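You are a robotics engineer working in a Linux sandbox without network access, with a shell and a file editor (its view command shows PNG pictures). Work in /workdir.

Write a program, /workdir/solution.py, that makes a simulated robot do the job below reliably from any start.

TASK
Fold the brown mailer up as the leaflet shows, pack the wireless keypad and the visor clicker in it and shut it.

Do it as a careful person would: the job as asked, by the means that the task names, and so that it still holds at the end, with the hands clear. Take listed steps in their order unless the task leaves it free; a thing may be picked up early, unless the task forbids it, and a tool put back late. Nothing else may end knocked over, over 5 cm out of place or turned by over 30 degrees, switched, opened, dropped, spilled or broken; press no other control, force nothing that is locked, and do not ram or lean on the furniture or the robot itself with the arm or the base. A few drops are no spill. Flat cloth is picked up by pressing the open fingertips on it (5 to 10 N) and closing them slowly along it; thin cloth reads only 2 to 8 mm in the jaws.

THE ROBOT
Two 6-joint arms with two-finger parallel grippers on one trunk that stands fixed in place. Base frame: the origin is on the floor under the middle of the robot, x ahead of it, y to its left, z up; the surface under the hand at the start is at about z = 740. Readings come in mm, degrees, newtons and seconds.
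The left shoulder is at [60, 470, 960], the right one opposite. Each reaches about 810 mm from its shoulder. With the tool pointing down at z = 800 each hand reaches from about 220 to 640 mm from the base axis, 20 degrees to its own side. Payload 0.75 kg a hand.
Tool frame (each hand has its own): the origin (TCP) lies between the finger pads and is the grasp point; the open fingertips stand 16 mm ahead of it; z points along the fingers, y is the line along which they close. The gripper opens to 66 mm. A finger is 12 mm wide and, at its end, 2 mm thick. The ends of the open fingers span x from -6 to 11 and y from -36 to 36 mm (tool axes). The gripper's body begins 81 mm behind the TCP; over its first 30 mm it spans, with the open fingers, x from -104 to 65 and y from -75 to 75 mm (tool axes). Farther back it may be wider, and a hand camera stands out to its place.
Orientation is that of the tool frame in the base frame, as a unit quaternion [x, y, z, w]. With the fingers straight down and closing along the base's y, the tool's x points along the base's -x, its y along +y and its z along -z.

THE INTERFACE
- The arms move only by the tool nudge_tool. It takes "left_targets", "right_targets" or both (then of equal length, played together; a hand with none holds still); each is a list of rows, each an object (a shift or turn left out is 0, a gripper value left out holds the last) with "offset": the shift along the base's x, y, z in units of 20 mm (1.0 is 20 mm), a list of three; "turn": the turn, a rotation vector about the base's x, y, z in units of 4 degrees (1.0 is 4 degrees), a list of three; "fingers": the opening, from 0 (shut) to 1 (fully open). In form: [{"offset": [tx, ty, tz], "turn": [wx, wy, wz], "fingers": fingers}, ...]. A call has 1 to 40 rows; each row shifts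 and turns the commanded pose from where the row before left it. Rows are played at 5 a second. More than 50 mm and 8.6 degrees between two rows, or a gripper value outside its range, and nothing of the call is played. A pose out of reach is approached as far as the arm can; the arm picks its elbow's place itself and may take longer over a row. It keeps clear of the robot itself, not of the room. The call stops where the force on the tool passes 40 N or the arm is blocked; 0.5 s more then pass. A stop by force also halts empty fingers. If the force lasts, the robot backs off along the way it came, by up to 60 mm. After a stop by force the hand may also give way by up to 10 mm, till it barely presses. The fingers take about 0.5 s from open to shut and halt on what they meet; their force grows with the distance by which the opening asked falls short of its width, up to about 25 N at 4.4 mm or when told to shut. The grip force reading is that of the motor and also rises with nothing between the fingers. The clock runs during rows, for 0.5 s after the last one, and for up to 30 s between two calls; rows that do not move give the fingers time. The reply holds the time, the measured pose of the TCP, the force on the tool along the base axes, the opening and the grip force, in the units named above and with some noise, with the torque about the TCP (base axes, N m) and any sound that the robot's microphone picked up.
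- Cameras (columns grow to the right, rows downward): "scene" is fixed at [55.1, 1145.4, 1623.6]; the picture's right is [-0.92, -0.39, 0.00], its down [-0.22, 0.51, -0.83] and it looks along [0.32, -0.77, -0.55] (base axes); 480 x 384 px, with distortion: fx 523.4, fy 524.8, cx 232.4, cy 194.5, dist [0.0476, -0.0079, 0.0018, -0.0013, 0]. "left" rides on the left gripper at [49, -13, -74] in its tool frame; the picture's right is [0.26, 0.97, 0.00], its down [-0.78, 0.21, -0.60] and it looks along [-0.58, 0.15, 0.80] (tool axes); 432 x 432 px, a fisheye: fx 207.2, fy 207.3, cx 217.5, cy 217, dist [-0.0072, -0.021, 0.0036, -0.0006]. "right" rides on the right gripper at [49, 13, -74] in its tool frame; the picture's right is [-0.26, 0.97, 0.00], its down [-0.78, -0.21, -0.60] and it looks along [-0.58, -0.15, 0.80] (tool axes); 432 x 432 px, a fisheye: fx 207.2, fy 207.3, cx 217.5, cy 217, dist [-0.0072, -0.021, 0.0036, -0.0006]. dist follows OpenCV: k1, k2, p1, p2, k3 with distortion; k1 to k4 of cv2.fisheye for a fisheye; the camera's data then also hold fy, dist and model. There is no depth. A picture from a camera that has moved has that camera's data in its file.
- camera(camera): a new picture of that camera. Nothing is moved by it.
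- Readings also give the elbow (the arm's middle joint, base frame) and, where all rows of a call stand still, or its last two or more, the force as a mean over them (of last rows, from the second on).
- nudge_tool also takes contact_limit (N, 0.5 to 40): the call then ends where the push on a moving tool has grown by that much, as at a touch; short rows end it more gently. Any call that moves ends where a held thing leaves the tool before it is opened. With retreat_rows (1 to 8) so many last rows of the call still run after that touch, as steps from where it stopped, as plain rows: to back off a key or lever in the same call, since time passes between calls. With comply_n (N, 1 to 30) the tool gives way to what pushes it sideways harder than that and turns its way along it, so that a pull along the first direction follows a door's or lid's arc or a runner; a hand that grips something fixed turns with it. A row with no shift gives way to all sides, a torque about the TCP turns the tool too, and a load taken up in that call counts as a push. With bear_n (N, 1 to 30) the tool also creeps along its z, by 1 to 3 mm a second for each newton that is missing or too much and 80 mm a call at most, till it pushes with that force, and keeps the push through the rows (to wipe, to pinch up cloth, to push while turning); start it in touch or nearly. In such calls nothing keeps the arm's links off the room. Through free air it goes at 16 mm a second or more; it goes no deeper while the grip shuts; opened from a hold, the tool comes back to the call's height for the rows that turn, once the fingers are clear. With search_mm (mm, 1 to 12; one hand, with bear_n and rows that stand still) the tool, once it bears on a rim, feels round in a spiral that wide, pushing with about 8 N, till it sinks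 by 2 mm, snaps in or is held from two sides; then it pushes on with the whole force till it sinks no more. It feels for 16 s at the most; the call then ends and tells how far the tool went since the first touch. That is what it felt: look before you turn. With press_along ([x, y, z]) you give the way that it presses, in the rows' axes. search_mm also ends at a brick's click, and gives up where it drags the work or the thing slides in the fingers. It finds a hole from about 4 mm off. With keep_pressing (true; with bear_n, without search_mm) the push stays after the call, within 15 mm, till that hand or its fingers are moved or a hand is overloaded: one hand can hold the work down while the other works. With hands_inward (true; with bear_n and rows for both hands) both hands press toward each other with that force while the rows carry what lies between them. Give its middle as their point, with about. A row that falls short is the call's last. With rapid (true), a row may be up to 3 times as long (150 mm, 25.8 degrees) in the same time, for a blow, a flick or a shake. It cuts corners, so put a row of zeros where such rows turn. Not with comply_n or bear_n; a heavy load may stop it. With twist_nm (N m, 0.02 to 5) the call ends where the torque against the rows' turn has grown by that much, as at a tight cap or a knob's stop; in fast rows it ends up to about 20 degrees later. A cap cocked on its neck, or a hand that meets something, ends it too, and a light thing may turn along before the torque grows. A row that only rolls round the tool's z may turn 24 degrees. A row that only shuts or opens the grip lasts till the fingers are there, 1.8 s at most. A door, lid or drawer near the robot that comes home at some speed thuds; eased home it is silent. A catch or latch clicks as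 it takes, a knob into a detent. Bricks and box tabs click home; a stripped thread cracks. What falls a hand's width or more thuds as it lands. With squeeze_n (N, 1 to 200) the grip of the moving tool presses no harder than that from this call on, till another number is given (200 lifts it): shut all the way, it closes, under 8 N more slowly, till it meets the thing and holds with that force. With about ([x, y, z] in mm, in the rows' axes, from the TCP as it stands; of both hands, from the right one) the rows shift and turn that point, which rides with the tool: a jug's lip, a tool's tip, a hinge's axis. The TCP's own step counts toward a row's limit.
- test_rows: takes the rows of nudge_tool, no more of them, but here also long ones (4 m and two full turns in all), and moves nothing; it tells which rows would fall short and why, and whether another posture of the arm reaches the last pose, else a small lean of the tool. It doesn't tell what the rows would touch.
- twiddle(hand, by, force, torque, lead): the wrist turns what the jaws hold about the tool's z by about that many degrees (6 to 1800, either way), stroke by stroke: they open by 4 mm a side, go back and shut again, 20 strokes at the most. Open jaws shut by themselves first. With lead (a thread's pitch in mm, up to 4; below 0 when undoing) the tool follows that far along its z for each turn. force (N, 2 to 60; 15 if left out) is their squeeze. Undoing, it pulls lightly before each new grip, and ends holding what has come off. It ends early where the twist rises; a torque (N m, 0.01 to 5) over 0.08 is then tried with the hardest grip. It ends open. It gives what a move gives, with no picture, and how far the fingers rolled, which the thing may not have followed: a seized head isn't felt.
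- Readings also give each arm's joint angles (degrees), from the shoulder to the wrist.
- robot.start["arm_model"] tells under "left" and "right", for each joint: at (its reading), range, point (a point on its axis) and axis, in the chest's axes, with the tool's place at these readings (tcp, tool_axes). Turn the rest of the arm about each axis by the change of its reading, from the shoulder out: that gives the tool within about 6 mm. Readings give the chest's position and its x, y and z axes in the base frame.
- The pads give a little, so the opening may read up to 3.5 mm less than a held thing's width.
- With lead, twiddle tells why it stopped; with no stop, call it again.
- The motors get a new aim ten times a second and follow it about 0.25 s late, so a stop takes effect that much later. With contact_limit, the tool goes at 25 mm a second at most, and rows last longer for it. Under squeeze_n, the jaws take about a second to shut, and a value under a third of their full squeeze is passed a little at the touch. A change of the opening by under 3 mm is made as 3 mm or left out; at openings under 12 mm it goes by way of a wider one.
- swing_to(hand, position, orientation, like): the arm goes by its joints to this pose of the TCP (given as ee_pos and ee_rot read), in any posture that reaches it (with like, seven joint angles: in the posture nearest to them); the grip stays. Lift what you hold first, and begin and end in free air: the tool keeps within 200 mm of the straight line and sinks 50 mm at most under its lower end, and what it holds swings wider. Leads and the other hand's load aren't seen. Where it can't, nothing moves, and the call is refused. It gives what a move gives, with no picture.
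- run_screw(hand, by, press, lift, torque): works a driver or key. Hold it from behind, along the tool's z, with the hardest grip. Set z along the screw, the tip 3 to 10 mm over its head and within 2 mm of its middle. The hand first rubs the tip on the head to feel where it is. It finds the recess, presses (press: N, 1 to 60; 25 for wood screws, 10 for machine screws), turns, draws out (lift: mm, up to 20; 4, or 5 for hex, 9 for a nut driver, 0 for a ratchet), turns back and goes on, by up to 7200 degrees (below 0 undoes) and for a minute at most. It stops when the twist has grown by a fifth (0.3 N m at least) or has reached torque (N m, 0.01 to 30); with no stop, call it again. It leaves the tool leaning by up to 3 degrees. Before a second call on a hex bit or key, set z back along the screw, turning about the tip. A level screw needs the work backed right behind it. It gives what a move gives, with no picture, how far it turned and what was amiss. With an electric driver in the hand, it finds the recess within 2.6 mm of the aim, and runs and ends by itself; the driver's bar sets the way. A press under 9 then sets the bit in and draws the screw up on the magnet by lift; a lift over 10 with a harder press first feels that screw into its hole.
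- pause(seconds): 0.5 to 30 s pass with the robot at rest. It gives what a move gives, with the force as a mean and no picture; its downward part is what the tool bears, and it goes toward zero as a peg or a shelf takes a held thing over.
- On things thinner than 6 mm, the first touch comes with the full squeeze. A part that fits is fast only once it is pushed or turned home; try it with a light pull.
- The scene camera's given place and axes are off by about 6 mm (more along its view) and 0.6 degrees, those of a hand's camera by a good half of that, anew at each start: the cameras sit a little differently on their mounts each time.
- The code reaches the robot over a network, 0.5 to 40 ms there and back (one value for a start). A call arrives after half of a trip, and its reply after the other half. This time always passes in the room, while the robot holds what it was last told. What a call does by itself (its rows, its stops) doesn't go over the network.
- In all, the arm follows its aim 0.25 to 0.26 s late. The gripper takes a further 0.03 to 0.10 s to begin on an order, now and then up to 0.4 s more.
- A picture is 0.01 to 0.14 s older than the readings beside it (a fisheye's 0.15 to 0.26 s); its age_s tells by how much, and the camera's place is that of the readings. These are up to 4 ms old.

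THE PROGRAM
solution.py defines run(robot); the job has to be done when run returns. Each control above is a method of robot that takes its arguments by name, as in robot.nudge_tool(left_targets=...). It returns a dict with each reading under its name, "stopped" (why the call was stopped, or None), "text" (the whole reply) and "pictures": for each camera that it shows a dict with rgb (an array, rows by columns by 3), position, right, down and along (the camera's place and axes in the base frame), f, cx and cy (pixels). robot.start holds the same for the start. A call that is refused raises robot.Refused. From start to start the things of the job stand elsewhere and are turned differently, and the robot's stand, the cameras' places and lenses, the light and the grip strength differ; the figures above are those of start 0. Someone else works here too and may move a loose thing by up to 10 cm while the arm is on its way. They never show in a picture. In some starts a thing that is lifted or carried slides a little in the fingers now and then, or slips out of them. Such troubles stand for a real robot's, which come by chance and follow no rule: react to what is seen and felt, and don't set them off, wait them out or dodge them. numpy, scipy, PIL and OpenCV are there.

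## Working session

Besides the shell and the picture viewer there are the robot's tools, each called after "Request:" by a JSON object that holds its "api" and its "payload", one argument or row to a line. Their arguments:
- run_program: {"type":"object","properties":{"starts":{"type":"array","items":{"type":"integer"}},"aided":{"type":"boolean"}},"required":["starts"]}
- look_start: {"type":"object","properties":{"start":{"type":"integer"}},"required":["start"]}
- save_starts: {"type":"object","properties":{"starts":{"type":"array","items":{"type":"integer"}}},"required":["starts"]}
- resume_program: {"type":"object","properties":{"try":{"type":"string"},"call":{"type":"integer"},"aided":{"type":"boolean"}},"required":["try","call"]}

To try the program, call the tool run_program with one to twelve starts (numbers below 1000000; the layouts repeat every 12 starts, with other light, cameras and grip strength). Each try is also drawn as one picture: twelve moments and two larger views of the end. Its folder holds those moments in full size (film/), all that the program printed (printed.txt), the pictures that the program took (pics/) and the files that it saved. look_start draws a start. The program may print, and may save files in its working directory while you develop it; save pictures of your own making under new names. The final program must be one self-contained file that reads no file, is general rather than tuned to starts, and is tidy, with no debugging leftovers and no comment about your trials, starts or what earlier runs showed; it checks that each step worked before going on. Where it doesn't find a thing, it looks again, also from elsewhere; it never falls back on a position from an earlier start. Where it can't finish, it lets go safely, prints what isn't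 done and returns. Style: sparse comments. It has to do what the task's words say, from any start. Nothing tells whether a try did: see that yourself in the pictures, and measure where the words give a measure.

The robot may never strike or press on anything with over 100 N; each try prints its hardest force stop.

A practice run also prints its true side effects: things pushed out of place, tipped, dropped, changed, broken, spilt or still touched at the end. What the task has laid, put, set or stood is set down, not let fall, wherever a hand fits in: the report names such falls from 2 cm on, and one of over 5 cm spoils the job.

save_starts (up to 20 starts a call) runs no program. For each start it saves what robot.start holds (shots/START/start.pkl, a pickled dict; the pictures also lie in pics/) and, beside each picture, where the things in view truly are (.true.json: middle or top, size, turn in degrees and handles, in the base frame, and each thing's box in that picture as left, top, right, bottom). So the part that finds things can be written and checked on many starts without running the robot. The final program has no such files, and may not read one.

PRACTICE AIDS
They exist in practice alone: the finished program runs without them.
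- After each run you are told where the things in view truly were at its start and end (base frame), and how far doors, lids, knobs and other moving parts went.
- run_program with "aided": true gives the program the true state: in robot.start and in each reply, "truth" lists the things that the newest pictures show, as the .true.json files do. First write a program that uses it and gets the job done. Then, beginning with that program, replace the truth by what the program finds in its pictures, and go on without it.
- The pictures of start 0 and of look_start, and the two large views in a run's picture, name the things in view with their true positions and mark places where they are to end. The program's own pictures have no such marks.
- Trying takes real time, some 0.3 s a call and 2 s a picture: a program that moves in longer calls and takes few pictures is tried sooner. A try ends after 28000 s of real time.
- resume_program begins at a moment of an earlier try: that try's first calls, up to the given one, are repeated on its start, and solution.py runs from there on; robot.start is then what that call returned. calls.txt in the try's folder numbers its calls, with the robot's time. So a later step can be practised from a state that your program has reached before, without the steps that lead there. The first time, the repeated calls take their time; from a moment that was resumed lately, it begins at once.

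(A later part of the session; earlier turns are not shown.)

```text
truly, at the end (base frame, mm): brown mailer middle [391.0, -39.0, 741.0], turned -91.0 degrees; wireless keypad middle [417.0, -45.0, 752.0], turned -1.0 degrees; brown mailer inside top [395.0, -39.0, 743.0], turned -91.0 degrees; visor clicker middle [367.0, -14.0, 751.0], turned -2.0 degrees; brown mailer right lid wing middle [445.0, -140.0, 858.0], turned to -1.0 degrees (shut 90.0, open 0.0); brown mailer left lid wing middle [427.0, 38.0, 858.0], turned to 87.4 degrees (shut 90.0, open 0.0); brown mailer right wall top middle [389.0, -124.0, 802.0], turned to 90.6 degrees (shut 90.0, open 0.0); brown mailer left wall top middle [393.0, 46.0, 802.0], turned to 92.6 degrees (shut 90.0, open 0.0); brown mailer right outer wall middle [389.0, -128.0, 772.0], turned to 89.5 degrees (shut 90.0, open 0.0); brown mailer left outer wall middle [393.0, 49.0, 772.0], turned to 89.6 degrees (shut 90.0, open 0.0); brown mailer right inner wall middle [389.0, -120.0, 772.0], turned to 88.8 degrees (shut 90.0, open 0.0); brown mailer tuck flap middle [425.0, -40.0, 929.0], turned to 51.4 degrees (shut 90.0, open 0.0); brown mailer left inner wall middle [393.0, 42.0, 772.0], turned to 86.8 degrees (shut 90.0, open 0.0); brown mailer lid middle [447.0, -40.0, 857.0], turned to 1.1 degrees (shut 90.0, open 0.0); brown mailer front wall middle [334.0, -38.0, 772.0], turned to 89.9 degrees (shut 90.0, open 0.0); brown mailer back wall middle [448.0, -40.0, 772.0], turned to 89.6 degrees (shut 90.0, open 0.0)
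truly, parts that move: brown mailer right back ear turns from 90 (shut) to 0 (open) degrees: 0 at the start, -0.1 to 143.5 on the way, 89.5 at the end; brown mailer right lid wing turns from 90 (shut) to 0 (open) degrees: 0 at the start, -6.6 to 0 on the way, -1 at the end; brown mailer right inner wall turns from 90 (shut) to 0 (open) degrees: 0 at the start, -0.1 to 110.3 on the way, 88.8 at the end; brown mailer right wall top turns from 90 (shut) to 0 (open) degrees: 0 at the start, 0 to 96.6 on the way, 90.6 at the end; brown mailer right outer wall turns from 90 (shut) to 0 (open) degrees: -0 at the start, -0.1 to 90.4 on the way, 89.5 at the end; brown mailer back wall turns from 90 (shut) to 0 (open) degrees: -0 at the start, -0 to 133.6 on the way, 89.6 at the end; brown mailer lid turns from 90 (shut) to 0 (open) degrees: -0 at the start, -3.6 to 5.6 on the way, 1.1 at the end; brown mailer right front ear turns from 90 (shut) to 0 (open) degrees: -0 at the start, -74.4 to 149 on the way, 89.5 at the end
The mailer stays where it is: the hands cannot slide the mailer
Trying to fold the tuck: the tuck does not stay bent
Trying to fold the tuck: the tuck does not stay bent
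Trying to fold the tuck: the tuck does not stay bent
Trying to fold the tuck: the tuck does not stay bent
Trying to fold the tuck: the tuck does not stay bent
Trying to fold the tuck: the tuck does not stay bent
Not done: fold the tuck; fold the right wing; shut the lid

start 147: the program ran to its end; ended at 1847 s after 1109 calls; force stops 1, the hardest at 40 N; side effects: none; picture: runs/094_start147/film.png
truly, at the start (base frame, mm): brown mailer middle [339.0, -68.0, 741.0], turned -140.0 degrees; wireless keypad middle [284.0, -339.0, 749.0], turned 80.0 degrees; brown mailer inside top [341.0, -71.0, 743.0], turned -140.0 degrees; visor clicker middle [663.0, 125.0, 748.0], turned -143.0 degrees; brown mailer right lid wing middle [374.0, -265.0, 741.0], turned to 0.0 degrees (shut 90.0, open 0.0); brown mailer right back ear middle [310.0, -205.0, 741.0], turned to 0.0 degrees (shut 90.0, open 0.0); brown mailer back wall middle [395.0, -135.0, 741.0], turned to -0.0 degrees (shut 90.0, open 0.0); brown mailer lid middle [450.0, -200.0, 741.0], turned to -0.0 degrees (shut 90.0, open 0.0); brown mailer right outer wall middle [248.0, -145.0, 741.0], turned to -0.0 degrees (shut 90.0, open 0.0); brown mailer right wall top middle [222.0, -167.0, 741.0], turned to 0.0 degrees (shut 90.0, open 0.0); brown mailer tuck flap middle [502.0, -263.0, 741.0], turned to -0.0 degrees (shut 90.0, open 0.0); brown mailer right inner wall middle [196.0, -188.0, 741.0], turned to 0.0 degrees (shut 90.0, open 0.0); brown mailer left lid wing middle [526.0, -137.0, 741.0], turned to 0.0 degrees (shut 90.0, open 0.0); brown mailer left back ear middle [478.0, -63.0, 741.0], turned to 0.0 degrees (shut 90.0, open 0.0); brown mailer right front ear middle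 [200.0, -73.0, 741.0], turned to -0.0 degrees (shut 90.0, open 0.0); brown mailer front wall middle [283.0, -2.0, 741.0], turned to 0.0 degrees (shut 90.0, open 0.0)
truly, at the end (base frame, mm): brown mailer middle [378.0, 70.0, 741.0], turned -91.0 degrees; wireless keypad middle [284.0, -339.0, 749.0], turned 80.0 degrees; brown mailer inside top [382.0, 70.0, 743.0], turned -91.0 degrees; visor clicker middle [663.0, 125.0, 748.0], turned -143.0 degrees; brown mailer right inner wall middle [375.0, -92.0, 786.0], turned to 67.1 degrees (shut 90.0, open 0.0); brown mailer right wall top middle [375.0, -81.0, 757.0], turned to -4.6 degrees (shut 90.0, open 0.0); brown mailer left inner wall middle [382.0, 256.0, 741.0], turned to -0.1 degrees (shut 90.0, open 0.0); brown mailer left lid wing middle [488.0, 167.0, 846.0], turned to 0.1 degrees (shut 90.0, open 0.0); brown mailer right lid wing middle [484.0, -32.0, 846.0], turned to -1.0 degrees (shut 90.0, open 0.0); brown mailer left front ear middle [341.0, 162.0, 775.0], turned to 74.3 degrees (shut 90.0, open 0.0); brown mailer left wall top middle [381.0, 223.0, 742.0], turned to -0.0 degrees (shut 90.0, open 0.0); brown mailer right front ear middle [338.0, -16.0, 775.0], turned to 86.8 degrees (shut 90.0, open 0.0); brown mailer left back ear middle [429.0, 164.0, 778.0], turned to 66.4 degrees (shut 90.0, open 0.0); brown mailer right outer wall middle [376.0, -48.0, 749.0], turned to 13.7 degrees (shut 90.0, open 0.0); brown mailer left outer wall middle [381.0, 189.0, 742.0], turned to 0.0 degrees (shut 90.0, open 0.0); brown mailer right back ear middle [423.0, -18.0, 779.0], turned to 85.6 degrees (shut 90.0, open 0.0)
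truly, parts that move: brown mailer right lid wing turns from 90 (shut) to 0 (open) degrees: 0 at the start, -5.9 to 0.5 on the way, -1 at the end; brown mailer right back ear turns from 90 (shut) to 0 (open) degrees: 0 at the start, -0.2 to 143.7 on the way, 85.6 at the end; brown mailer back wall turns from 90 (shut) to 0 (open) degrees: -0 at the start, -0 to 130.3 on the way, 64.2 at the end; brown mailer lid turns from 90 (shut) to 0 (open) degrees: -0 at the start, -2.2 to 0.1 on the way, -0.3 at the end; brown mailer right outer wall turns from 90 (shut) to 0 (open) degrees: -0 at the start, -0.2 to 90.4 on the way, 13.7 at the end; brown mailer right wall top turns from 90 (shut) to 0 (open) degrees: 0 at the start, -29.5 to 96.2 on the way, -4.6 at the end; brown mailer tuck flap turns from 90 (shut) to 0 (open) degrees: -0 at the start, -0 to -0 on the way, -0 at the end; brown mailer right inner wall turns from 90 (shut) to 0 (open) degrees: 0 at the start, 0 to 135.5 on the way, 67.1 at the end
Trying to bring the mailer within reach: a hand is blocked
Trying to roll the right side wall in: the right side wall does not lock
Trying to roll the right side wall in: the right side wall does not lock
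Trying to roll the right side wall in: the right side wall does not lock
Trying to roll the right side wall in: the right side wall does not lock
The mailer stays where it is: the hands cannot slide the mailer
The mailer stays where it is: the hands cannot slide the mailer
Trying to roll the right side wall in: the right side wall does not stay up
The mailer stays where it is: the hands cannot slide the mailer
The mailer stays where it is: the hands cannot slide the mailer
Trying to roll the right side wall in: the right side wall does not stay up
Not done: roll the right side wall in; roll the left side wall in; bring the box near; pack the clicker; pack the keypad; fold the left wing; fold the tuck; fold the right wing; shut the lid

start 148: the program ran to its end; ended at 2114 s after 1181 calls; force stops 0; side effects: none; picture: runs/094_start148/film.png
truly, at the start (base frame, mm): brown mailer middle [313.0, 128.0, 741.0], turned -108.0 degrees; wireless keypad middle [417.0, -181.0, 749.0], turned 27.0 degrees; brown mailer inside top [316.0, 127.0, 743.0], turned -108.0 degrees; visor clicker middle [473.0, 342.0, 748.0], turned -15.0 degrees; brown mailer right inner wall middle [255.0, -48.0, 741.0], turned to 0.0 degrees (shut 90.0, open 0.0); brown mailer right wall top middle [265.0, -17.0, 741.0], turned to 0.0 degrees (shut 90.0, open 0.0); brown mailer right outer wall middle [275.0, 15.0, 741.0], turned to -0.0 degrees (shut 90.0, open 0.0); brown mailer right back ear middle [360.0, -3.0, 741.0], turned to 0.0 degrees (shut 90.0, open 0.0); brown mailer left wall top middle [360.0, 274.0, 741.0], turned to 0.0 degrees (shut 90.0, open 0.0); brown mailer right front ear middle [197.0, 51.0, 741.0], turned to -0.0 degrees (shut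 90.0, open 0.0); brown mailer left inner wall middle [371.0, 305.0, 741.0], turned to 0.0 degrees (shut 90.0, open 0.0); brown mailer left outer wall middle [350.0, 242.0, 741.0], turned to -0.0 degrees (shut 90.0, open 0.0); brown mailer left back ear middle [428.0, 206.0, 741.0], turned to 0.0 degrees (shut 90.0, open 0.0); brown mailer right lid wing middle [446.0, -20.0, 741.0], turned to 0.0 degrees (shut 90.0, open 0.0); brown mailer left front ear middle [266.0, 260.0, 741.0], turned to -0.0 degrees (shut 90.0, open 0.0); brown mailer back wall middle [395.0, 101.0, 741.0], turned to -0.0 degrees (shut 90.0, open 0.0)
truly, at the end (base frame, mm): brown mailer middle [336.0, -7.0, 741.0], turned -90.0 degrees; wireless keypad middle [365.0, -14.0, 752.0], turned 0.0 degrees; brown mailer inside top [340.0, -7.0, 743.0], turned -90.0 degrees; visor clicker middle [312.0, 22.0, 751.0], turned 177.0 degrees; brown mailer right lid wing middle [392.0, -106.0, 858.0], turned to -1.0 degrees (shut 90.0, open 0.0); brown mailer left lid wing middle [370.0, 71.0, 858.0], turned to 87.7 degrees (shut 90.0, open 0.0); brown mailer right wall top middle [335.0, -92.0, 802.0], turned to 92.7 degrees (shut 90.0, open 0.0); brown mailer left wall top middle [336.0, 78.0, 802.0], turned to 93.5 degrees (shut 90.0, open 0.0); brown mailer right outer wall middle [335.0, -95.0, 772.0], turned to 89.6 degrees (shut 90.0, open 0.0); brown mailer left outer wall middle [336.0, 82.0, 772.0], turned to 89.6 degrees (shut 90.0, open 0.0); brown mailer right inner wall middle [335.0, -88.0, 772.0], turned to 86.6 degrees (shut 90.0, open 0.0); brown mailer tuck flap middle [370.0, -7.0, 929.0], turned to 51.7 degrees (shut 90.0, open 0.0); brown mailer left inner wall middle [336.0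, 75.0, 772.0], turned to 85.8 degrees (shut 90.0, open 0.0); brown mailer lid middle [392.0, -7.0, 857.0], turned to 1.1 degrees (shut 90.0, open 0.0); brown mailer front wall middle [279.0, -7.0, 772.0], turned to 89.8 degrees (shut 90.0, open 0.0); brown mailer back wall middle [392.0, -7.0, 772.0], turned to 89.5 degrees (shut 90.0, open 0.0)
truly, parts that move: brown mailer right inner wall turns from 90 (shut) to 0 (open) degrees: 0 at the start, -0.1 to 110.6 on the way, 86.6 at the end; brown mailer right wall top turns from 90 (shut) to 0 (open) degrees: 0 at the start, 0 to 99.3 on the way, 92.7 at the end; brown mailer right outer wall turns from 90 (shut) to 0 (open) degrees: -0 at the start, -0.1 to 90.4 on the way, 89.6 at the end; brown mailer right back ear turns from 90 (shut) to 0 (open) degrees: 0 at the start, 0 to 144.2 on the way, 89.5 at the end; brown mailer left wall top turns from 90 (shut) to 0 (open) degrees: 0 at the start, -0.4 to 99.4 on the way, 93.5 at the end; brown mailer right front ear turns from 90 (shut) to 0 (open) degrees: -0 at the start, -73.5 to 149 on the way, 89.5 at the end; brown mailer left inner wall turns from 90 (shut) to 0 (open) degrees: 0 at the start, -0.1 to 99.6 on the way, 85.8 at the end; brown mailer left outer wall turns from 90 (shut) to 0 (open) degrees: -0 at the start, -0.1 to 90.4 on the way, 89.6 at the end
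Trying to fold the tuck: the tuck does not stay bent
Trying to fold the tuck: the tuck does not stay bent
Trying to fold the tuck: the tuck does not stay bent
Trying to fold the tuck: the tuck does not stay bent
Trying to fold the tuck: the tuck does not stay bent
Trying to fold the tuck: the tuck does not stay bent
Not done: fold the tuck; fold the right wing; shut the lid

start 149: the program ran to its end; ended at 2255 s after 1269 calls; force stops 0; side effects: none; picture: runs/094_start149/film.png
truly, at the start (base frame, mm): brown mailer middle [357.0, 73.0, 741.0], turned -106.0 degrees; wireless keypad middle [471.0, -181.0, 749.0], turned -104.0 degrees; brown mailer inside top [360.0, 72.0, 743.0], turned -106.0 degrees; visor clicker middle [456.0, 426.0, 748.0], turned -152.0 degrees; brown mailer left inner wall middle [407.0, 253.0, 741.0], turned to 0.0 degrees (shut 90.0, open 0.0); mailer leaflet middle [654.0, 465.0, 873.0], turned -90.0 degrees; brown mailer left wall top middle [398.0, 221.0, 741.0], turned to 0.0 degrees (shut 90.0, open 0.0); brown mailer left outer wall middle [389.0, 188.0, 741.0], turned to -0.0 degrees (shut 90.0, open 0.0); brown mailer right wall top middle [315.0, -74.0, 741.0], turned to 0.0 degrees (shut 90.0, open 0.0); brown mailer right inner wall middle [306.0, -106.0, 741.0], turned to 0.0 degrees (shut 90.0, open 0.0); brown mailer right outer wall middle [324.0, -41.0, 741.0], turned to -0.0 degrees (shut 90.0, open 0.0); brown mailer right front ear middle [244.0, -9.0, 741.0], turned to -0.0 degrees (shut 90.0, open 0.0); brown mailer left front ear middle [304.0, 202.0, 741.0], turned to -0.0 degrees (shut 90.0, open 0.0); brown mailer left back ear middle [469.0, 156.0, 741.0], turned to 0.0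 degrees (shut 90.0, open 0.0); brown mailer right back ear middle [409.0, -56.0, 741.0], turned to 0.0 degrees (shut 90.0, open 0.0); brown mailer front wall middle [273.0, 97.0, 741.0], turned to 0.0 degrees (shut 90.0, open 0.0)
truly, at the end (base frame, mm): brown mailer middle [338.0, -3.0, 741.0], turned -89.0 degrees; wireless keypad middle [367.0, -10.0, 752.0], turned 2.0 degrees; brown mailer inside top [342.0, -3.0, 743.0], turned -89.0 degrees; visor clicker middle [313.0, 20.0, 751.0], turned 179.0 degrees; brown mailer right lid wing middle [396.0, -102.0, 858.0], turned to -1.0 degrees (shut 90.0, open 0.0); brown mailer left lid wing middle [371.0, 75.0, 858.0], turned to 88.1 degrees (shut 90.0, open 0.0); brown mailer right wall top middle [339.0, -89.0, 802.0], turned to 92.2 degrees (shut 90.0, open 0.0); brown mailer left wall top middle [337.0, 82.0, 802.0], turned to 92.9 degrees (shut 90.0, open 0.0); brown mailer right outer wall middle [339.0, -92.0, 772.0], turned to 89.5 degrees (shut 90.0, open 0.0); brown mailer left outer wall middle [337.0, 85.0, 772.0], turned to 89.6 degrees (shut 90.0, open 0.0); brown mailer right inner wall middle [339.0, -85.0, 772.0], turned to 87.1 degrees (shut 90.0, open 0.0); brown mailer tuck flap middle [371.0, -3.0, 928.0], turned to 53.7 degrees (shut 90.0, open 0.0); brown mailer left inner wall middle [337.0, 78.0, 772.0], turned to 86.4 degrees (shut 90.0, open 0.0); brown mailer lid middle [394.0, -3.0, 857.0], turned to 1.4 degrees (shut 90.0, open 0.0); brown mailer front wall middle [281.0, -4.0, 772.0], turned to 89.8 degrees (shut 90.0, open 0.0); brown mailer back wall middle [395.0, -3.0, 772.0], turned to 89.5 degrees (shut 90.0, open 0.0)
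truly, parts that move: brown mailer left inner wall turns from 90 (shut) to 0 (open) degrees: 0 at the start, -0.1 to 106.3 on the way, 86.4 at the end; brown mailer left wall top turns from 90 (shut) to 0 (open) degrees: 0 at the start, 0 to 99.6 on the way, 92.9 at the end; brown mailer left outer wall turns from 90 (shut) to 0 (open) degrees: -0 at the start, -0.1 to 90.4 on the way, 89.6 at the end; brown mailer right wall top turns from 90 (shut) to 0 (open) degrees: 0 at the start, 0 to 98.9 on the way, 92.2 at the end; brown mailer right inner wall turns from 90 (shut) to 0 (open) degrees: 0 at the start, -0.1 to 112.5 on the way, 87.1 at the end; brown mailer right outer wall turns from 90 (shut) to 0 (open) degrees: -0 at the start, -0.2 to 90.4 on the way, 89.5 at the end; brown mailer right front ear turns from 90 (shut) to 0 (open) degrees: -0 at the start, -75.9 to 144.3 on the way, 89.5 at the end; brown mailer left front ear turns from 90 (shut) to 0 (open) degrees: -0 at the start, -75.9 to 145.2 on the way, 89.5 at the end
Trying to fold the tuck: the tuck does not stay bent
Trying to fold the tuck: the tuck does not stay bent
Trying to fold the tuck: the tuck does not stay bent
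Trying to fold the tuck: the tuck does not stay bent
Trying to fold the tuck: the tuck does not stay bent
Trying to fold the tuck: the tuck does not stay bent
Not done: fold the tuck; fold the right wing; shut the lid

start 150: the program ran to its end; ended at 2169 s after 1203 calls; force stops 0; side effects: none; picture: runs/094_start150/film.png
truly, at the start (base frame, mm): brown mailer middle [331.0, 96.0, 741.0], turned -111.0 degrees; wireless keypad middle [470.0, -185.0, 749.0], turned 13.0 degrees; brown mailer inside top [334.0, 94.0, 743.0], turned -111.0 degrees; visor clicker middle [436.0, 369.0, 748.0], turned 82.0 degrees; brown mailer left wall top middle [386.0, 238.0, 741.0], turned to 0.0 degrees (shut 90.0, open 0.0); brown mailer left outer wall middle [374.0, 206.0, 741.0], turned to -0.0 degrees (shut 90.0, open 0.0); brown mailer left front ear middle [291.0, 229.0, 741.0], turned to -0.0 degrees (shut 90.0, open 0.0); brown mailer left inner wall middle [398.0, 269.0, 741.0], turned to 0.0 degrees (shut 90.0, open 0.0); brown mailer left back ear middle [450.0, 167.0, 741.0], turned to 0.0 degrees (shut 90.0, open 0.0); brown mailer front wall middle [250.0, 127.0, 741.0], turned to 0.0 degrees (shut 90.0, open 0.0); brown mailer back wall middle [412.0, 64.0, 741.0], turned to -0.0 degrees (shut 90.0, open 0.0); brown mailer left lid wing middle [528.0, 126.0, 741.0], turned to 0.0 degrees (shut 90.0, open 0.0); brown mailer right front ear middle [211.0, 24.0, 741.0], turned to -0.0 degrees (shut 90.0, open 0.0); brown mailer lid middle [492.0, 33.0, 741.0], turned to -0.0 degrees (shut 90.0, open 0.0); brown mailer right outer wall middle [288.0, -15.0, 741.0], turned to -0.0 degrees (shut 90.0, open 0.0); brown mailer right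 back ear middle [371.0, -38.0, 741.0], turned to 0.0 degrees (shut 90.0, open 0.0)
truly, at the end (base frame, mm): brown mailer middle [327.0, -7.0, 741.0], turned -92.0 degrees; wireless keypad middle [356.0, -15.0, 752.0], turned 0.0 degrees; brown mailer inside top [331.0, -7.0, 743.0], turned -92.0 degrees; visor clicker middle [301.0, 16.0, 751.0], turned 180.0 degrees; brown mailer right lid wing middle [379.0, -108.0, 858.0], turned to -1.0 degrees (shut 90.0, open 0.0); brown mailer left lid wing middle [363.0, 70.0, 858.0], turned to 87.2 degrees (shut 90.0, open 0.0); brown mailer left wall top middle [330.0, 78.0, 802.0], turned to 92.7 degrees (shut 90.0, open 0.0); brown mailer right wall top middle [324.0, -92.0, 802.0], turned to 92.8 degrees (shut 90.0, open 0.0); brown mailer left outer wall middle [330.0, 82.0, 772.0], turned to 89.6 degrees (shut 90.0, open 0.0); brown mailer right outer wall middle [324.0, -95.0, 772.0], turned to 89.6 degrees (shut 90.0, open 0.0); brown mailer tuck flap middle [360.0, -8.0, 929.0], turned to 50.6 degrees (shut 90.0, open 0.0); brown mailer left inner wall middle [330.0, 75.0, 772.0], turned to 86.7 degrees (shut 90.0, open 0.0); brown mailer right inner wall middle [324.0, -88.0, 772.0], turned to 86.6 degrees (shut 90.0, open 0.0); brown mailer lid middle [383.0, -9.0, 857.0], turned to 1.4 degrees (shut 90.0, open 0.0); brown mailer front wall middle [270.0, -5.0, 772.0], turned to 89.7 degrees (shut 90.0, open 0.0); brown mailer back wall middle [384.0, -9.0, 772.0], turned to 89.7 degrees (shut 90.0, open 0.0)
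truly, parts that move: brown mailer left wall top turns from 90 (shut) to 0 (open) degrees: 0 at the start, 0 to 99.3 on the way, 92.7 at the end; brown mailer left outer wall turns from 90 (shut) to 0 (open) degrees: -0 at the start, -0.1 to 90.4 on the way, 89.6 at the end; brown mailer left front ear turns from 90 (shut) to 0 (open) degrees: -0 at the start, -74.3 to 143 on the way, 89.5 at the end; brown mailer left inner wall turns from 90 (shut) to 0 (open) degrees: 0 at the start, -0.1 to 111.2 on the way, 86.7 at the end; brown mailer left back ear turns from 90 (shut) to 0 (open) degrees: 0 at the start, 0 to 145.6 on the way, 89.5 at the end; brown mailer front wall turns from 90 (shut) to 0 (open) degrees: 0 at the start, 0 to 159.8 on the way, 89.7 at the end; brown mailer back wall turns from 90 (shut) to 0 (open) degrees: -0 at the start, -0 to 131.8 on the way, 89.7 at the end; brown mailer left lid wing turns from 90 (shut) to 0 (open) degrees: 0 at the start, 0 to 147.6 on the way, 87.2 at the end
Trying to fold the tuck: the tuck does not stay bent
Trying to fold the tuck: the tuck does not stay bent
Trying to fold the tuck: the tuck does not stay bent
Trying to fold the tuck: the tuck does not stay bent
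Trying to fold the tuck: the tuck does not stay bent
Trying to fold the tuck: the tuck does not stay bent
Not done: fold the tuck; fold the right wing; shut the lid

start 151: the program ran to its end; ended at 2100 s after 1156 calls; force stops 0; side effects: none; picture: runs/094_start151/film.png
truly, at the start (base frame, mm): brown mailer middle [315.0, 5.0, 741.0], turned -84.0 degrees; wireless keypad middle [530.0, -281.0, 749.0], turned -144.0 degrees; brown mailer inside top [319.0, 5.0, 743.0], turned -84.0 degrees; visor clicker middle [429.0, 254.0, 748.0], turned 108.0 degrees; brown mailer right inner wall middle [333.0, -181.0, 741.0], turned to 0.0 degrees (shut 90.0, open 0.0); brown mailer right wall top middle [330.0, -148.0, 741.0], turned to 0.0 degrees (shut 90.0, open 0.0); brown mailer right outer wall middle [327.0, -114.0, 741.0], turned to -0.0 degrees (shut 90.0, open 0.0); brown mailer right back ear middle [411.0, -96.0, 741.0], turned to 0.0 degrees (shut 90.0, open 0.0); brown mailer right front ear middle [240.0, -113.0, 741.0], turned to -0.0 degrees (shut 90.0, open 0.0); brown mailer right lid wing middle [497.0, -77.0, 741.0], turned to 0.0 degrees (shut 90.0, open 0.0); brown mailer left outer wall middle [303.0, 123.0, 741.0], turned to -0.0 degrees (shut 90.0, open 0.0); brown mailer left front ear middle [219.0, 105.0, 741.0], turned to -0.0 degrees (shut 90.0, open 0.0); brown mailer left wall top middle [300.0, 157.0, 741.0], turned to 0.0 degrees (shut 90.0, open 0.0); brown mailer back wall middle [401.0, 13.0, 741.0], turned to -0.0 degrees (shut 90.0, open 0.0); brown mailer left inner wall middle [296.0, 190.0, 741.0], turned to 0.0 degrees (shut 90.0, open 0.0); brown mailer front wall middle [228.0, -4.0,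 741.0], turned to 0.0 degrees (shut 90.0, open 0.0)
truly, at the end (base frame, mm): brown mailer middle [335.0, -6.0, 741.0], turned -90.0 degrees; wireless keypad middle [364.0, -14.0, 752.0], turned 2.0 degrees; brown mailer inside top [339.0, -6.0, 743.0], turned -90.0 degrees; visor clicker middle [305.0, 15.0, 751.0], turned -180.0 degrees; brown mailer right lid wing middle [391.0, -106.0, 858.0], turned to -1.0 degrees (shut 90.0, open 0.0); brown mailer left lid wing middle [369.0, 71.0, 858.0], turned to 88.3 degrees (shut 90.0, open 0.0); brown mailer left wall top middle [335.0, 79.0, 802.0], turned to 93.2 degrees (shut 90.0, open 0.0); brown mailer right wall top middle [334.0, -92.0, 802.0], turned to 92.8 degrees (shut 90.0, open 0.0); brown mailer left outer wall middle [335.0, 82.0, 772.0], turned to 89.6 degrees (shut 90.0, open 0.0); brown mailer right outer wall middle [334.0, -95.0, 772.0], turned to 89.6 degrees (shut 90.0, open 0.0); brown mailer left inner wall middle [335.0, 75.0, 772.0], turned to 86.1 degrees (shut 90.0, open 0.0); brown mailer tuck flap middle [369.0, -7.0, 929.0], turned to 51.2 degrees (shut 90.0, open 0.0); brown mailer right inner wall middle [334.0, -88.0, 772.0], turned to 86.6 degrees (shut 90.0, open 0.0); brown mailer lid middle [391.0, -7.0, 857.0], turned to 1.2 degrees (shut 90.0, open 0.0); brown mailer front wall middle [278.0, -6.0, 772.0], turned to 89.6 degrees (shut 90.0, open 0.0); brown mailer back wall middle [391.0, -7.0, 772.0], turned to 89.5 degrees (shut 90.0, open 0.0)
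truly, parts that move: brown mailer right inner wall turns from 90 (shut) to 0 (open) degrees: 0 at the start, 0 to 100.2 on the way, 86.6 at the end; brown mailer right wall top turns from 90 (shut) to 0 (open) degrees: 0 at the start, 0 to 98.8 on the way, 92.8 at the end; brown mailer right outer wall turns from 90 (shut) to 0 (open) degrees: -0 at the start, -0.1 to 90.4 on the way, 89.6 at the end; brown mailer right back ear turns from 90 (shut) to 0 (open) degrees: 0 at the start, -0.2 to 144.3 on the way, 89.5 at the end; brown mailer right front ear turns from 90 (shut) to 0 (open) degrees: -0 at the start, -76.5 to 145 on the way, 89.5 at the end; brown mailer right lid wing turns from 90 (shut) to 0 (open) degrees: 0 at the start, -7.3 to 0.2 on the way, -1 at the end; brown mailer left outer wall turns from 90 (shut) to 0 (open) degrees: -0 at the start, -0.1 to 90.4 on the way, 89.6 at the end; brown mailer left front ear turns from 90 (shut) to 0 (open) degrees: -0 at the start, -76.5 to 142.6 on the way, 89.5 at the end
Trying to fold the tuck: the tuck does not stay bent
Trying to fold the tuck: the tuck does not stay bent
Trying to fold the tuck: the tuck does not stay bent
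Trying to fold the tuck: the tuck does not stay bent
Trying to fold the tuck: the tuck does not stay bent
Trying to fold the tuck: the tuck does not stay bent
Not done: fold the tuck; fold the right wing; shut the lid

start 152: the program ran to its end; ended at 2210 s after 1300 calls; force stops 0; side effects: none; picture: runs/094_start152/film.png
truly, at the start (base frame, mm): brown mailer middle [326.0, 230.0, 741.0], turned -111.0 degrees; wireless keypad middle [424.0, -112.0, 749.0], turned -139.0 degrees; brown mailer inside top [330.0, 228.0, 743.0], turned -111.0 degrees; visor clicker middle [478.0, 489.0, 748.0], turned -10.0 degrees; brown mailer left inner wall middle [393.0, 403.0, 741.0], turned to 0.0 degrees (shut 90.0, open 0.0); brown mailer left wall top middle [381.0, 372.0, 741.0], turned to 0.0 degrees (shut 90.0, open 0.0); brown mailer right inner wall middle [260.0, 56.0, 741.0], turned to 0.0 degrees (shut 90.0, open 0.0); brown mailer right wall top middle [272.0, 87.0, 741.0], turned to 0.0 degrees (shut 90.0, open 0.0); brown mailer left outer wall middle [369.0, 341.0, 741.0], turned to -0.0 degrees (shut 90.0, open 0.0); brown mailer left front ear middle [286.0, 363.0, 741.0], turned to -0.0 degrees (shut 90.0, open 0.0); brown mailer right outer wall middle [284.0, 118.0, 741.0], turned to -0.0 degrees (shut 90.0, open 0.0); brown mailer right back ear middle [367.0, 96.0, 741.0], turned to 0.0 degrees (shut 90.0, open 0.0); brown mailer left back ear middle [446.0, 302.0, 741.0], turned to 0.0 degrees (shut 90.0, open 0.0); brown mailer right front ear middle [207.0, 157.0, 741.0], turned to -0.0 degrees (shut 90.0, open 0.0); brown mailer right lid wing middle [453.0, 75.0, 741.0], turned to 0.0 degrees (shut 90.0, open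 0.0); brown mailer front wall middle [245.0, 261.0, 741.0], turned to 0.0 degrees (shut 90.0, open 0.0)
truly, at the end (base frame, mm): brown mailer left wall top middle [345.0, 80.0, 802.0], turned to 92.6 degrees (shut 90.0, open 0.0); brown mailer right wall top middle [340.0, -91.0, 802.0], turned to 91.5 degrees (shut 90.0, open 0.0); brown mailer left outer wall middle [345.0, 83.0, 772.0], turned to 89.6 degrees (shut 90.0, open 0.0); brown mailer right outer wall middle [340.0, -94.0, 772.0], turned to 89.6 degrees (shut 90.0, open 0.0); brown mailer left lid wing middle [345.0, 72.0, 778.0], turned to 89.0 degrees (shut 90.0, open 0.0); brown mailer left inner wall middle [345.0, 76.0, 772.0], turned to 86.7 degrees (shut 90.0, open 0.0); brown mailer right lid wing middle [341.0, -82.0, 778.0], turned to 91.5 degrees (shut 90.0, open 0.0); brown mailer right inner wall middle [340.0, -87.0, 772.0], turned to 87.8 degrees (shut 90.0, open 0.0); brown mailer lid middle [343.0, -5.0, 800.0], turned to 91.5 degrees (shut 90.0, open 0.0); brown mailer front wall middle [286.0, -4.0, 772.0], turned to 89.3 degrees (shut 90.0, open 0.0); brown mailer back wall middle [398.0, -7.0, 772.0], turned to 90.9 degrees (shut 90.0, open 0.0)
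truly, parts that move: brown mailer left inner wall turns from 90 (shut) to 0 (open) degrees: 0 at the start, -0.1 to 111.3 on the way, 86.7 at the end; brown mailer left wall top turns from 90 (shut) to 0 (open) degrees: 0 at the start, -1.6 to 99.4 on the way, 92.6 at the end; brown mailer right inner wall turns from 90 (shut) to 0 (open) degrees: 0 at the start, 0 to 109.7 on the way, 87.8 at the end; brown mailer right wall top turns from 90 (shut) to 0 (open) degrees: 0 at the start, 0 to 95.2 on the way, 91.5 at the end; brown mailer left outer wall turns from 90 (shut) to 0 (open) degrees: -0 at the start, -0.1 to 90.4 on the way, 89.6 at the end; brown mailer left front ear turns from 90 (shut) to 0 (open) degrees: -0 at the start, -73.8 to 149.6 on the way, 89.5 at the end; brown mailer right outer wall turns from 90 (shut) to 0 (open) degrees: -0 at the start, -0.2 to 90.4 on the way, 89.6 at the end; brown mailer right back ear turns from 90 (shut) to 0 (open) degrees: 0 at the start, 0 to 141.2 on the way, 89.5 at the end
Trying to shut the lid: a wing catches on its wall
The keypad and the clicker are packed and the mailer is shut.

start 153: the program ran to its end; ended at 2068 s after 1166 calls; force stops 0; side effects: none; picture: runs/094_start153/film.png
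truly, at the start (base frame, mm): brown mailer middle [309.0, 34.0, 741.0], turned -94.0 degrees; wireless keypad middle [499.0, -308.0, 749.0], turned -143.0 degrees; brown mailer inside top [313.0, 33.0, 743.0], turned -94.0 degrees; visor clicker middle [303.0, 350.0, 748.0], turned 119.0 degrees; brown mailer left back ear middle [403.0, 137.0, 741.0], turned to 0.0 degrees (shut 90.0, open 0.0); brown mailer left wall top middle [321.0, 186.0, 741.0], turned to 0.0 degrees (shut 90.0, open 0.0); brown mailer left inner wall middle [324.0, 219.0, 741.0], turned to 0.0 degrees (shut 90.0, open 0.0); brown mailer left outer wall middle [319.0, 152.0, 741.0], turned to -0.0 degrees (shut 90.0, open 0.0); brown mailer right back ear middle [386.0, -82.0, 741.0], turned to 0.0 degrees (shut 90.0, open 0.0); brown mailer right outer wall middle [300.0, -85.0, 741.0], turned to -0.0 degrees (shut 90.0, open 0.0); brown mailer right wall top middle [298.0, -119.0, 741.0], turned to 0.0 degrees (shut 90.0, open 0.0); brown mailer left lid wing middle [490.0, 120.0, 741.0], turned to 0.0 degrees (shut 90.0, open 0.0); brown mailer right inner wall middle [295.0, -152.0, 741.0], turned to 0.0 degrees (shut 90.0, open 0.0); brown mailer left front ear middle [233.0, 150.0, 741.0], turned to -0.0 degrees (shut 90.0, open 0.0); brown mailer back wall middle [396.0, 27.0, 741.0], turned to -0.0 degrees (shut 90.0, open 0.0); brown mailer right front ear middle [216.0, -69.0, 741.0], turned to -0.0 degrees (shut 90.0, open 0.0)
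truly, at the end (base frame, mm): brown mailer middle [338.0, -12.0, 741.0], turned -90.0 degrees; wireless keypad middle [367.0, -16.0, 752.0], turned 2.0 degrees; brown mailer inside top [342.0, -12.0, 743.0], turned -90.0 degrees; visor clicker middle [311.0, 9.0, 751.0], turned 175.0 degrees; brown mailer right lid wing middle [396.0, -111.0, 858.0], turned to -1.0 degrees (shut 90.0, open 0.0); brown mailer left lid wing middle [372.0, 66.0, 858.0], turned to 89.2 degrees (shut 90.0, open 0.0); brown mailer left wall top middle [338.0, 73.0, 802.0], turned to 93.6 degrees (shut 90.0, open 0.0); brown mailer right wall top middle [339.0, -97.0, 802.0], turned to 93.1 degrees (shut 90.0, open 0.0); brown mailer left outer wall middle [338.0, 77.0, 772.0], turned to 89.6 degrees (shut 90.0, open 0.0); brown mailer right outer wall middle [339.0, -100.0, 772.0], turned to 89.6 degrees (shut 90.0, open 0.0); brown mailer tuck flap middle [373.0, -12.0, 929.0], turned to 51.4 degrees (shut 90.0, open 0.0); brown mailer left inner wall middle [338.0, 69.0, 772.0], turned to 85.8 degrees (shut 90.0, open 0.0); brown mailer right inner wall middle [339.0, -93.0, 772.0], turned to 86.3 degrees (shut 90.0, open 0.0); brown mailer lid middle [395.0, -12.0, 857.0], turned to 1.2 degrees (shut 90.0, open 0.0); brown mailer front wall middle [282.0, -12.0, 772.0], turned to 89.9 degrees (shut 90.0, open 0.0); brown mailer back wall middle [395.0, -12.0, 772.0], turned to 89.4 degrees (shut 90.0, open 0.0)
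truly, parts that move: brown mailer left back ear turns from 90 (shut) to 0 (open) degrees: 0 at the start, -0.1 to 145.9 on the way, 89.5 at the end; brown mailer left wall top turns from 90 (shut) to 0 (open) degrees: 0 at the start, -0.1 to 99.5 on the way, 93.6 at the end; brown mailer left inner wall turns from 90 (shut) to 0 (open) degrees: 0 at the start, 0 to 106.9 on the way, 85.8 at the end; brown mailer left outer wall turns from 90 (shut) to 0 (open) degrees: -0 at the start, -0 to 90.4 on the way, 89.6 at the end; brown mailer right back ear turns from 90 (shut) to 0 (open) degrees: 0 at the start, 0 to 141.6 on the way, 89.5 at the end; brown mailer right outer wall turns from 90 (shut) to 0 (open) degrees: -0 at the start, -0.4 to 90.4 on the way, 89.6 at the end; brown mailer right wall top turns from 90 (shut) to 0 (open) degrees: 0 at the start, -0.4 to 96.1 on the way, 93.1 at the end; brown mailer left lid wing turns from 90 (shut) to 0 (open) degrees: 0 at the start, 0 to 152 on the way, 89.2 at the end
Trying to fold the tuck: the tuck does not stay bent
Trying to fold the tuck: the tuck does not stay bent
Trying to fold the tuck: the tuck does not stay bent
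Trying to fold the tuck: the tuck does not stay bent
Trying to fold the tuck: the tuck does not stay bent
Trying to fold the tuck: the tuck does not stay bent
Not done: fold the tuck; fold the right wing; shut the lid

start 154: the program ran to its end; ended at 2497 s after 1535 calls; force stops 0; side effects: none; picture: runs/094_start154/film.png
truly, at the start (base frame, mm): brown mailer middle [442.0, -7.0, 741.0], turned -145.0 degrees; wireless keypad middle [355.0, -295.0, 749.0], turned -79.0 degrees; brown mailer inside top [444.0, -11.0, 743.0], turned -145.0 degrees; visor clicker middle [677.0, 215.0, 748.0], turned -93.0 degrees; brown mailer right wall top middle [317.0, -96.0, 741.0], turned to 0.0 degrees (shut 90.0, open 0.0); brown mailer right inner wall middle [290.0, -115.0, 741.0], turned to 0.0 degrees (shut 90.0, open 0.0); brown mailer right outer wall middle [345.0, -77.0, 741.0], turned to -0.0 degrees (shut 90.0, open 0.0); brown mailer right back ear middle [402.0, -141.0, 741.0], turned to 0.0 degrees (shut 90.0, open 0.0); brown mailer right front ear middle [303.0, -1.0, 741.0], turned to -0.0 degrees (shut 90.0, open 0.0); brown mailer right lid wing middle [461.0, -206.0, 741.0], turned to 0.0 degrees (shut 90.0, open 0.0); brown mailer back wall middle [492.0, -78.0, 741.0], turned to -0.0 degrees (shut 90.0, open 0.0); brown mailer front wall middle [392.0, 63.0, 741.0], turned to 0.0 degrees (shut 90.0, open 0.0); brown mailer lid middle [542.0, -148.0, 741.0], turned to -0.0 degrees (shut 90.0, open 0.0); brown mailer tuck flap middle [589.0, -214.0, 741.0], turned to -0.0 degrees (shut 90.0, open 0.0); brown mailer left back ear middle [581.0, -13.0, 741.0], turned to 0.0 degrees (shut 90.0, open 0.0); brown mailer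 left outer wall middle [539.0, 62.0, 741.0], turned to -0.0 degrees (shut 90.0, open 0.0)
truly, at the end (base frame, mm): brown mailer left wall top middle [385.0, 59.0, 802.0], turned to 93.1 degrees (shut 90.0, open 0.0); brown mailer right wall top middle [392.0, -111.0, 802.0], turned to 93.4 degrees (shut 90.0, open 0.0); brown mailer left outer wall middle [385.0, 62.0, 772.0], turned to 89.6 degrees (shut 90.0, open 0.0); brown mailer right outer wall middle [392.0, -115.0, 772.0], turned to 89.6 degrees (shut 90.0, open 0.0); brown mailer left lid wing middle [386.0, 51.0, 778.0], turned to 89.0 degrees (shut 90.0, open 0.0); brown mailer right lid wing middle [392.0, -103.0, 778.0], turned to 89.0 degrees (shut 90.0, open 0.0); brown mailer left inner wall middle [385.0, 55.0, 772.0], turned to 86.3 degrees (shut 90.0, open 0.0); brown mailer right inner wall middle [392.0, -107.0, 772.0], turned to 86.0 degrees (shut 90.0, open 0.0); brown mailer lid middle [389.0, -26.0, 800.0], turned to 91.3 degrees (shut 90.0, open 0.0); brown mailer front wall middle [332.0, -28.0, 772.0], turned to 89.3 degrees (shut 90.0, open 0.0); brown mailer back wall middle [444.0, -24.0, 772.0], turned to 91.1 degrees (shut 90.0, open 0.0)
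truly, parts that move: brown mailer right wall top turns from 90 (shut) to 0 (open) degrees: 0 at the start, -0.6 to 98 on the way, 93.4 at the end; brown mailer right inner wall turns from 90 (shut) to 0 (open) degrees: 0 at the start, -0.1 to 99.3 on the way, 86 at the end; brown mailer right outer wall turns from 90 (shut) to 0 (open) degrees: -0 at the start, -0.1 to 90.5 on the way, 89.6 at the end; brown mailer right back ear turns from 90 (shut) to 0 (open) degrees: 0 at the start, -0.2 to 141.7 on the way, 89.5 at the end; brown mailer right front ear turns from 90 (shut) to 0 (open) degrees: -0 at the start, -74.5 to 143.6 on the way, 89.5 at the end; brown mailer right lid wing turns from 90 (shut) to 0 (open) degrees: 0 at the start, -5.3 to 149.3 on the way, 89 at the end; brown mailer back wall turns from 90 (shut) to 0 (open) degrees: -0 at the start, -0 to 133.4 on the way, 91.1 at the end; brown mailer front wall turns from 90 (shut) to 0 (open) degrees: 0 at the start, 0 to 159.9 on the way, 89.3 at the end
Trying to bring the mailer within reach: the mailer cannot be brought within reach
Trying to fold the tuck: the tuck does not stay bent
Trying to fold the tuck: the tuck does not stay bent
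Trying to fold the tuck: the tuck does not stay bent
The keypad and the clicker are packed and the mailer is shut.

start 155: the program ran to its end; ended at 1948 s after 1130 calls; force stops 0; side effects: none; picture: runs/094_start155/film.png
truly, at the start (base frame, mm): brown mailer middle [240.0, 119.0, 741.0], turned -88.0 degrees; wireless keypad middle [450.0, -162.0, 749.0], turned 43.0 degrees; brown mailer inside top [244.0, 119.0, 743.0], turned -88.0 degrees; visor clicker middle [347.0, 335.0, 748.0], turned 41.0 degrees; mailer leaflet middle [554.0, 415.0, 873.0], turned -90.0 degrees; brown mailer right wall top middle [246.0, -33.0, 742.0], turned to -0.0 degrees (shut 90.0, open 0.0); brown mailer right outer wall middle [245.0, 0.0, 742.0], turned to 0.0 degrees (shut 90.0, open 0.0); brown mailer right back ear middle [330.0, 13.0, 741.0], turned to 0.0 degrees (shut 90.0, open 0.0); brown mailer right inner wall middle [247.0, -67.0, 742.0], turned to 0.0 degrees (shut 90.0, open 0.0); brown mailer right front ear middle [159.0, 6.0, 742.0], turned to 0.0 degrees (shut 90.0, open 0.0); brown mailer right lid wing middle [417.0, 27.0, 742.0], turned to 0.0 degrees (shut 90.0, open 0.0); brown mailer back wall middle [327.0, 123.0, 741.0], turned to 0.0 degrees (shut 90.0, open 0.0); brown mailer left lid wing middle [409.0, 225.0, 742.0], turned to 0.0 degrees (shut 90.0, open 0.0); brown mailer lid middle [412.0, 126.0, 742.0], turned to 0.0 degrees (shut 90.0, open 0.0); brown mailer left back ear middle [321.0, 232.0, 742.0], turned to 0.0 degrees (shut 90.0, open 0.0); brown mailer front wall middle [153.0, 116.0, 741.0], turned to -0.0 degrees (shut 90.0, open 0.0)
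truly, at the end (base frame, mm): brown mailer right wall top middle [343.0, -123.0, 802.0], turned to 92.9 degrees (shut 90.0, open 0.0); brown mailer left wall top middle [327.0, 47.0, 802.0], turned to 92.9 degrees (shut 90.0, open 0.0); brown mailer right outer wall middle [343.0, -126.0, 772.0], turned to 89.6 degrees (shut 90.0, open 0.0); brown mailer left outer wall middle [327.0, 50.0, 772.0], turned to 89.6 degrees (shut 90.0, open 0.0); brown mailer right lid wing middle [343.0, -114.0, 778.0], turned to 91.1 degrees (shut 90.0, open 0.0); brown mailer right inner wall middle [342.0, -119.0, 772.0], turned to 86.4 degrees (shut 90.0, open 0.0); brown mailer left lid wing middle [329.0, 38.0, 778.0], turned to 91.8 degrees (shut 90.0, open 0.0); brown mailer left inner wall middle [328.0, 43.0, 772.0], turned to 86.4 degrees (shut 90.0, open 0.0); brown mailer lid middle [336.0, -38.0, 800.0], turned to 91.5 degrees (shut 90.0, open 0.0); brown mailer front wall middle [279.0, -43.0, 772.0], turned to 89.5 degrees (shut 90.0, open 0.0); mailer leaflet middle [554.0, 415.0, 873.0], turned -90.0 degrees
truly, parts that move: brown mailer right wall top turns from 90 (shut) to 0 (open) degrees: -0 at the start, -0 to 98.1 on the way, 92.9 at the end; brown mailer right outer wall turns from 90 (shut) to 0 (open) degrees: 0 at the start, -0.3 to 90.4 on the way, 89.6 at the end; brown mailer right back ear turns from 90 (shut) to 0 (open) degrees: 0 at the start, -0.3 to 146.4 on the way, 89.5 at the end; brown mailer right inner wall turns from 90 (shut) to 0 (open) degrees: 0 at the start, 0 to 108.5 on the way, 86.4 at the end; brown mailer right front ear turns from 90 (shut) to 0 (open) degrees: 0 at the start, -73.4 to 145.9 on the way, 89.5 at the end; brown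 mailer right lid wing turns from 90 (shut) to 0 (open) degrees: 0 at the start, -5.4 to 153.9 on the way, 91.1 at the end; brown mailer back wall turns from 90 (shut) to 0 (open) degrees: 0 at the start, 0 to 132.1 on the way, 90.9 at the end; brown mailer left lid wing turns from 90 (shut) to 0 (open) degrees: 0 at the start, 0 to 155 on the way, 91.8 at the end
Trying to shut the lid: the lid does not stay shut
The keypad and the clicker are packed and the mailer is shut.
```

```bash
cd /workdir; grep -n "# DEV" src/*.py | cut -c1-190; ls runs/094_start147 runs/094_start147/film; head -c 600 runs/094_start147/calls.txt; wc -l runs/094_start147/calls.txt; ls runs/094_start147/pics | wc -l
```

```text
src/a_geom.py:164:        self.lens = picture  # DEV
src/h_touch.py:71:        if best != options[0] or most < enough: print('  choose', hand, best, round(most, 1))  # DEV
src/h_touch.py:114:            if _ == 2: print('   trace', i, self.frame[:3, :3].T @ miss, force)  # DEV
src/h_touch.py:167:        p = self.fingertip(hand, way) - crease; print(f'  hook z {z:.1f} in {r - length:.1f} up {np.hypot(p @ way, p[2] - z) - length:.1f}', down[2])  # DEV
src/h_touch.py:168:        if curl: self.snap('hooked', ('scene',))  # DEV
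src/i_find.py:172:    print('item', name, np.array(place), round(score, 2))  # DEV
src/j_look.py:56:        print('calibrated', place, round(residual, 2), len(good), len(views))  # DEV
src/j_look.py:156:        print('blank', self.M[:2, 3], round(heading(self.M[:, 0]), 1), 'scene', count, round(share, 2))  # DEV
src/j_look.py:170:        self.share = share  # DEV
src/k_move.py:101:        print('slide', a, b, pair)  # DEV
src/k_move.py:113:        print('  slid', [at(H[h].T, TIP) - tips[h][-1] for h in HANDS])  # DEV
src/k_move.py:122:        print('spot', target[:2, 3], round(heading(target[:, 0]), 1))  # DEV
src/k_move.py:188:            print('  grips at', at(H[hand].T, TIP) - at(T, TIP))  # DEV
src/k_move.py:236:        print('aside', name, spot, shape)  # DEV
src/k_move.py:282:        print('draw', name, step, stance)  # DEV
src/k_move.py:292:            self.snap('drawn', (hand, 'scene'))  # DEV
src/l_fold.py:213:        self.snap('curl')  # DEV
src/l_fold.py:266:        self.snap('u5')  # DEV
src/l_fold.py:276:            self.snap('close')  # DEV
src/l_fold.py:291:                self.snap(f'S{squeeze}')  # DEV
src/m_pack.py:92:            print('  packed', name, x, y)  # DEV
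src/m_shut.py:60:        print('  tuck grip', H.grip(hand, 0.0))  # DEV
src/m_shut.py:62:        self.snap('twisted')  # DEV
src/m_shut.py:100:        self.snap('wing')  # DEV
src/m_shut.py:146:        self.snap('shut')  # DEV
src/m_shut.py:152:        self.snap('handed')  # DEV
src/m_shut.py:154:        self.snap('pressed')  # DEV
src/z_run.py:78:                self.failed(trouble)  # DEV
runs/094_start147:
calls.txt
film
film.png
pics
printed.txt
solution.py

runs/094_start147/film:
00_0s.png
01_207s.png
02_555s.png
03_837s.png
04_1117s.png
05_1215s.png
06_1388s.png
07_1515s.png
08_1636s.png
09_1728s.png
10_1825s.png
11_1847s.png
1 1.0 s swing_to
2 1.9 s swing_to
3 7.4 s nudge_tool
4 7.4 s camera
5 7.5 s camera
6 9.7 s nudge_tool
7 9.7 s camera
8 9.7 s camera
9 11.4 s nudge_tool
10 11.4 s camera
11 11.5 s camera
12 13.8 s nudge_tool
13 13.8 s camera
14 13.9 s camera
15 31.0 s nudge_tool
16 33.7 s nudge_tool
17 34.6 s nudge_tool
18 34.6 s camera
19 38.7 s nudge_tool
20 39.6 s nudge_tool
21 39.6 s camera
22 44.3 s nudge_tool
23 45.2 s nudge_tool
24 45.2 s camera
25 48.3 s nudge_tool
26 49.2 s nudge_tool
27 49.2 s camera
28 52.0 s nudge_tool
29 53.0 s nudge_tool
30 53.0 s camera
31 57.7 s nudge_tool
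32 58.6 s nudge_tool
31109 runs/094_start147/calls.txt
492
```

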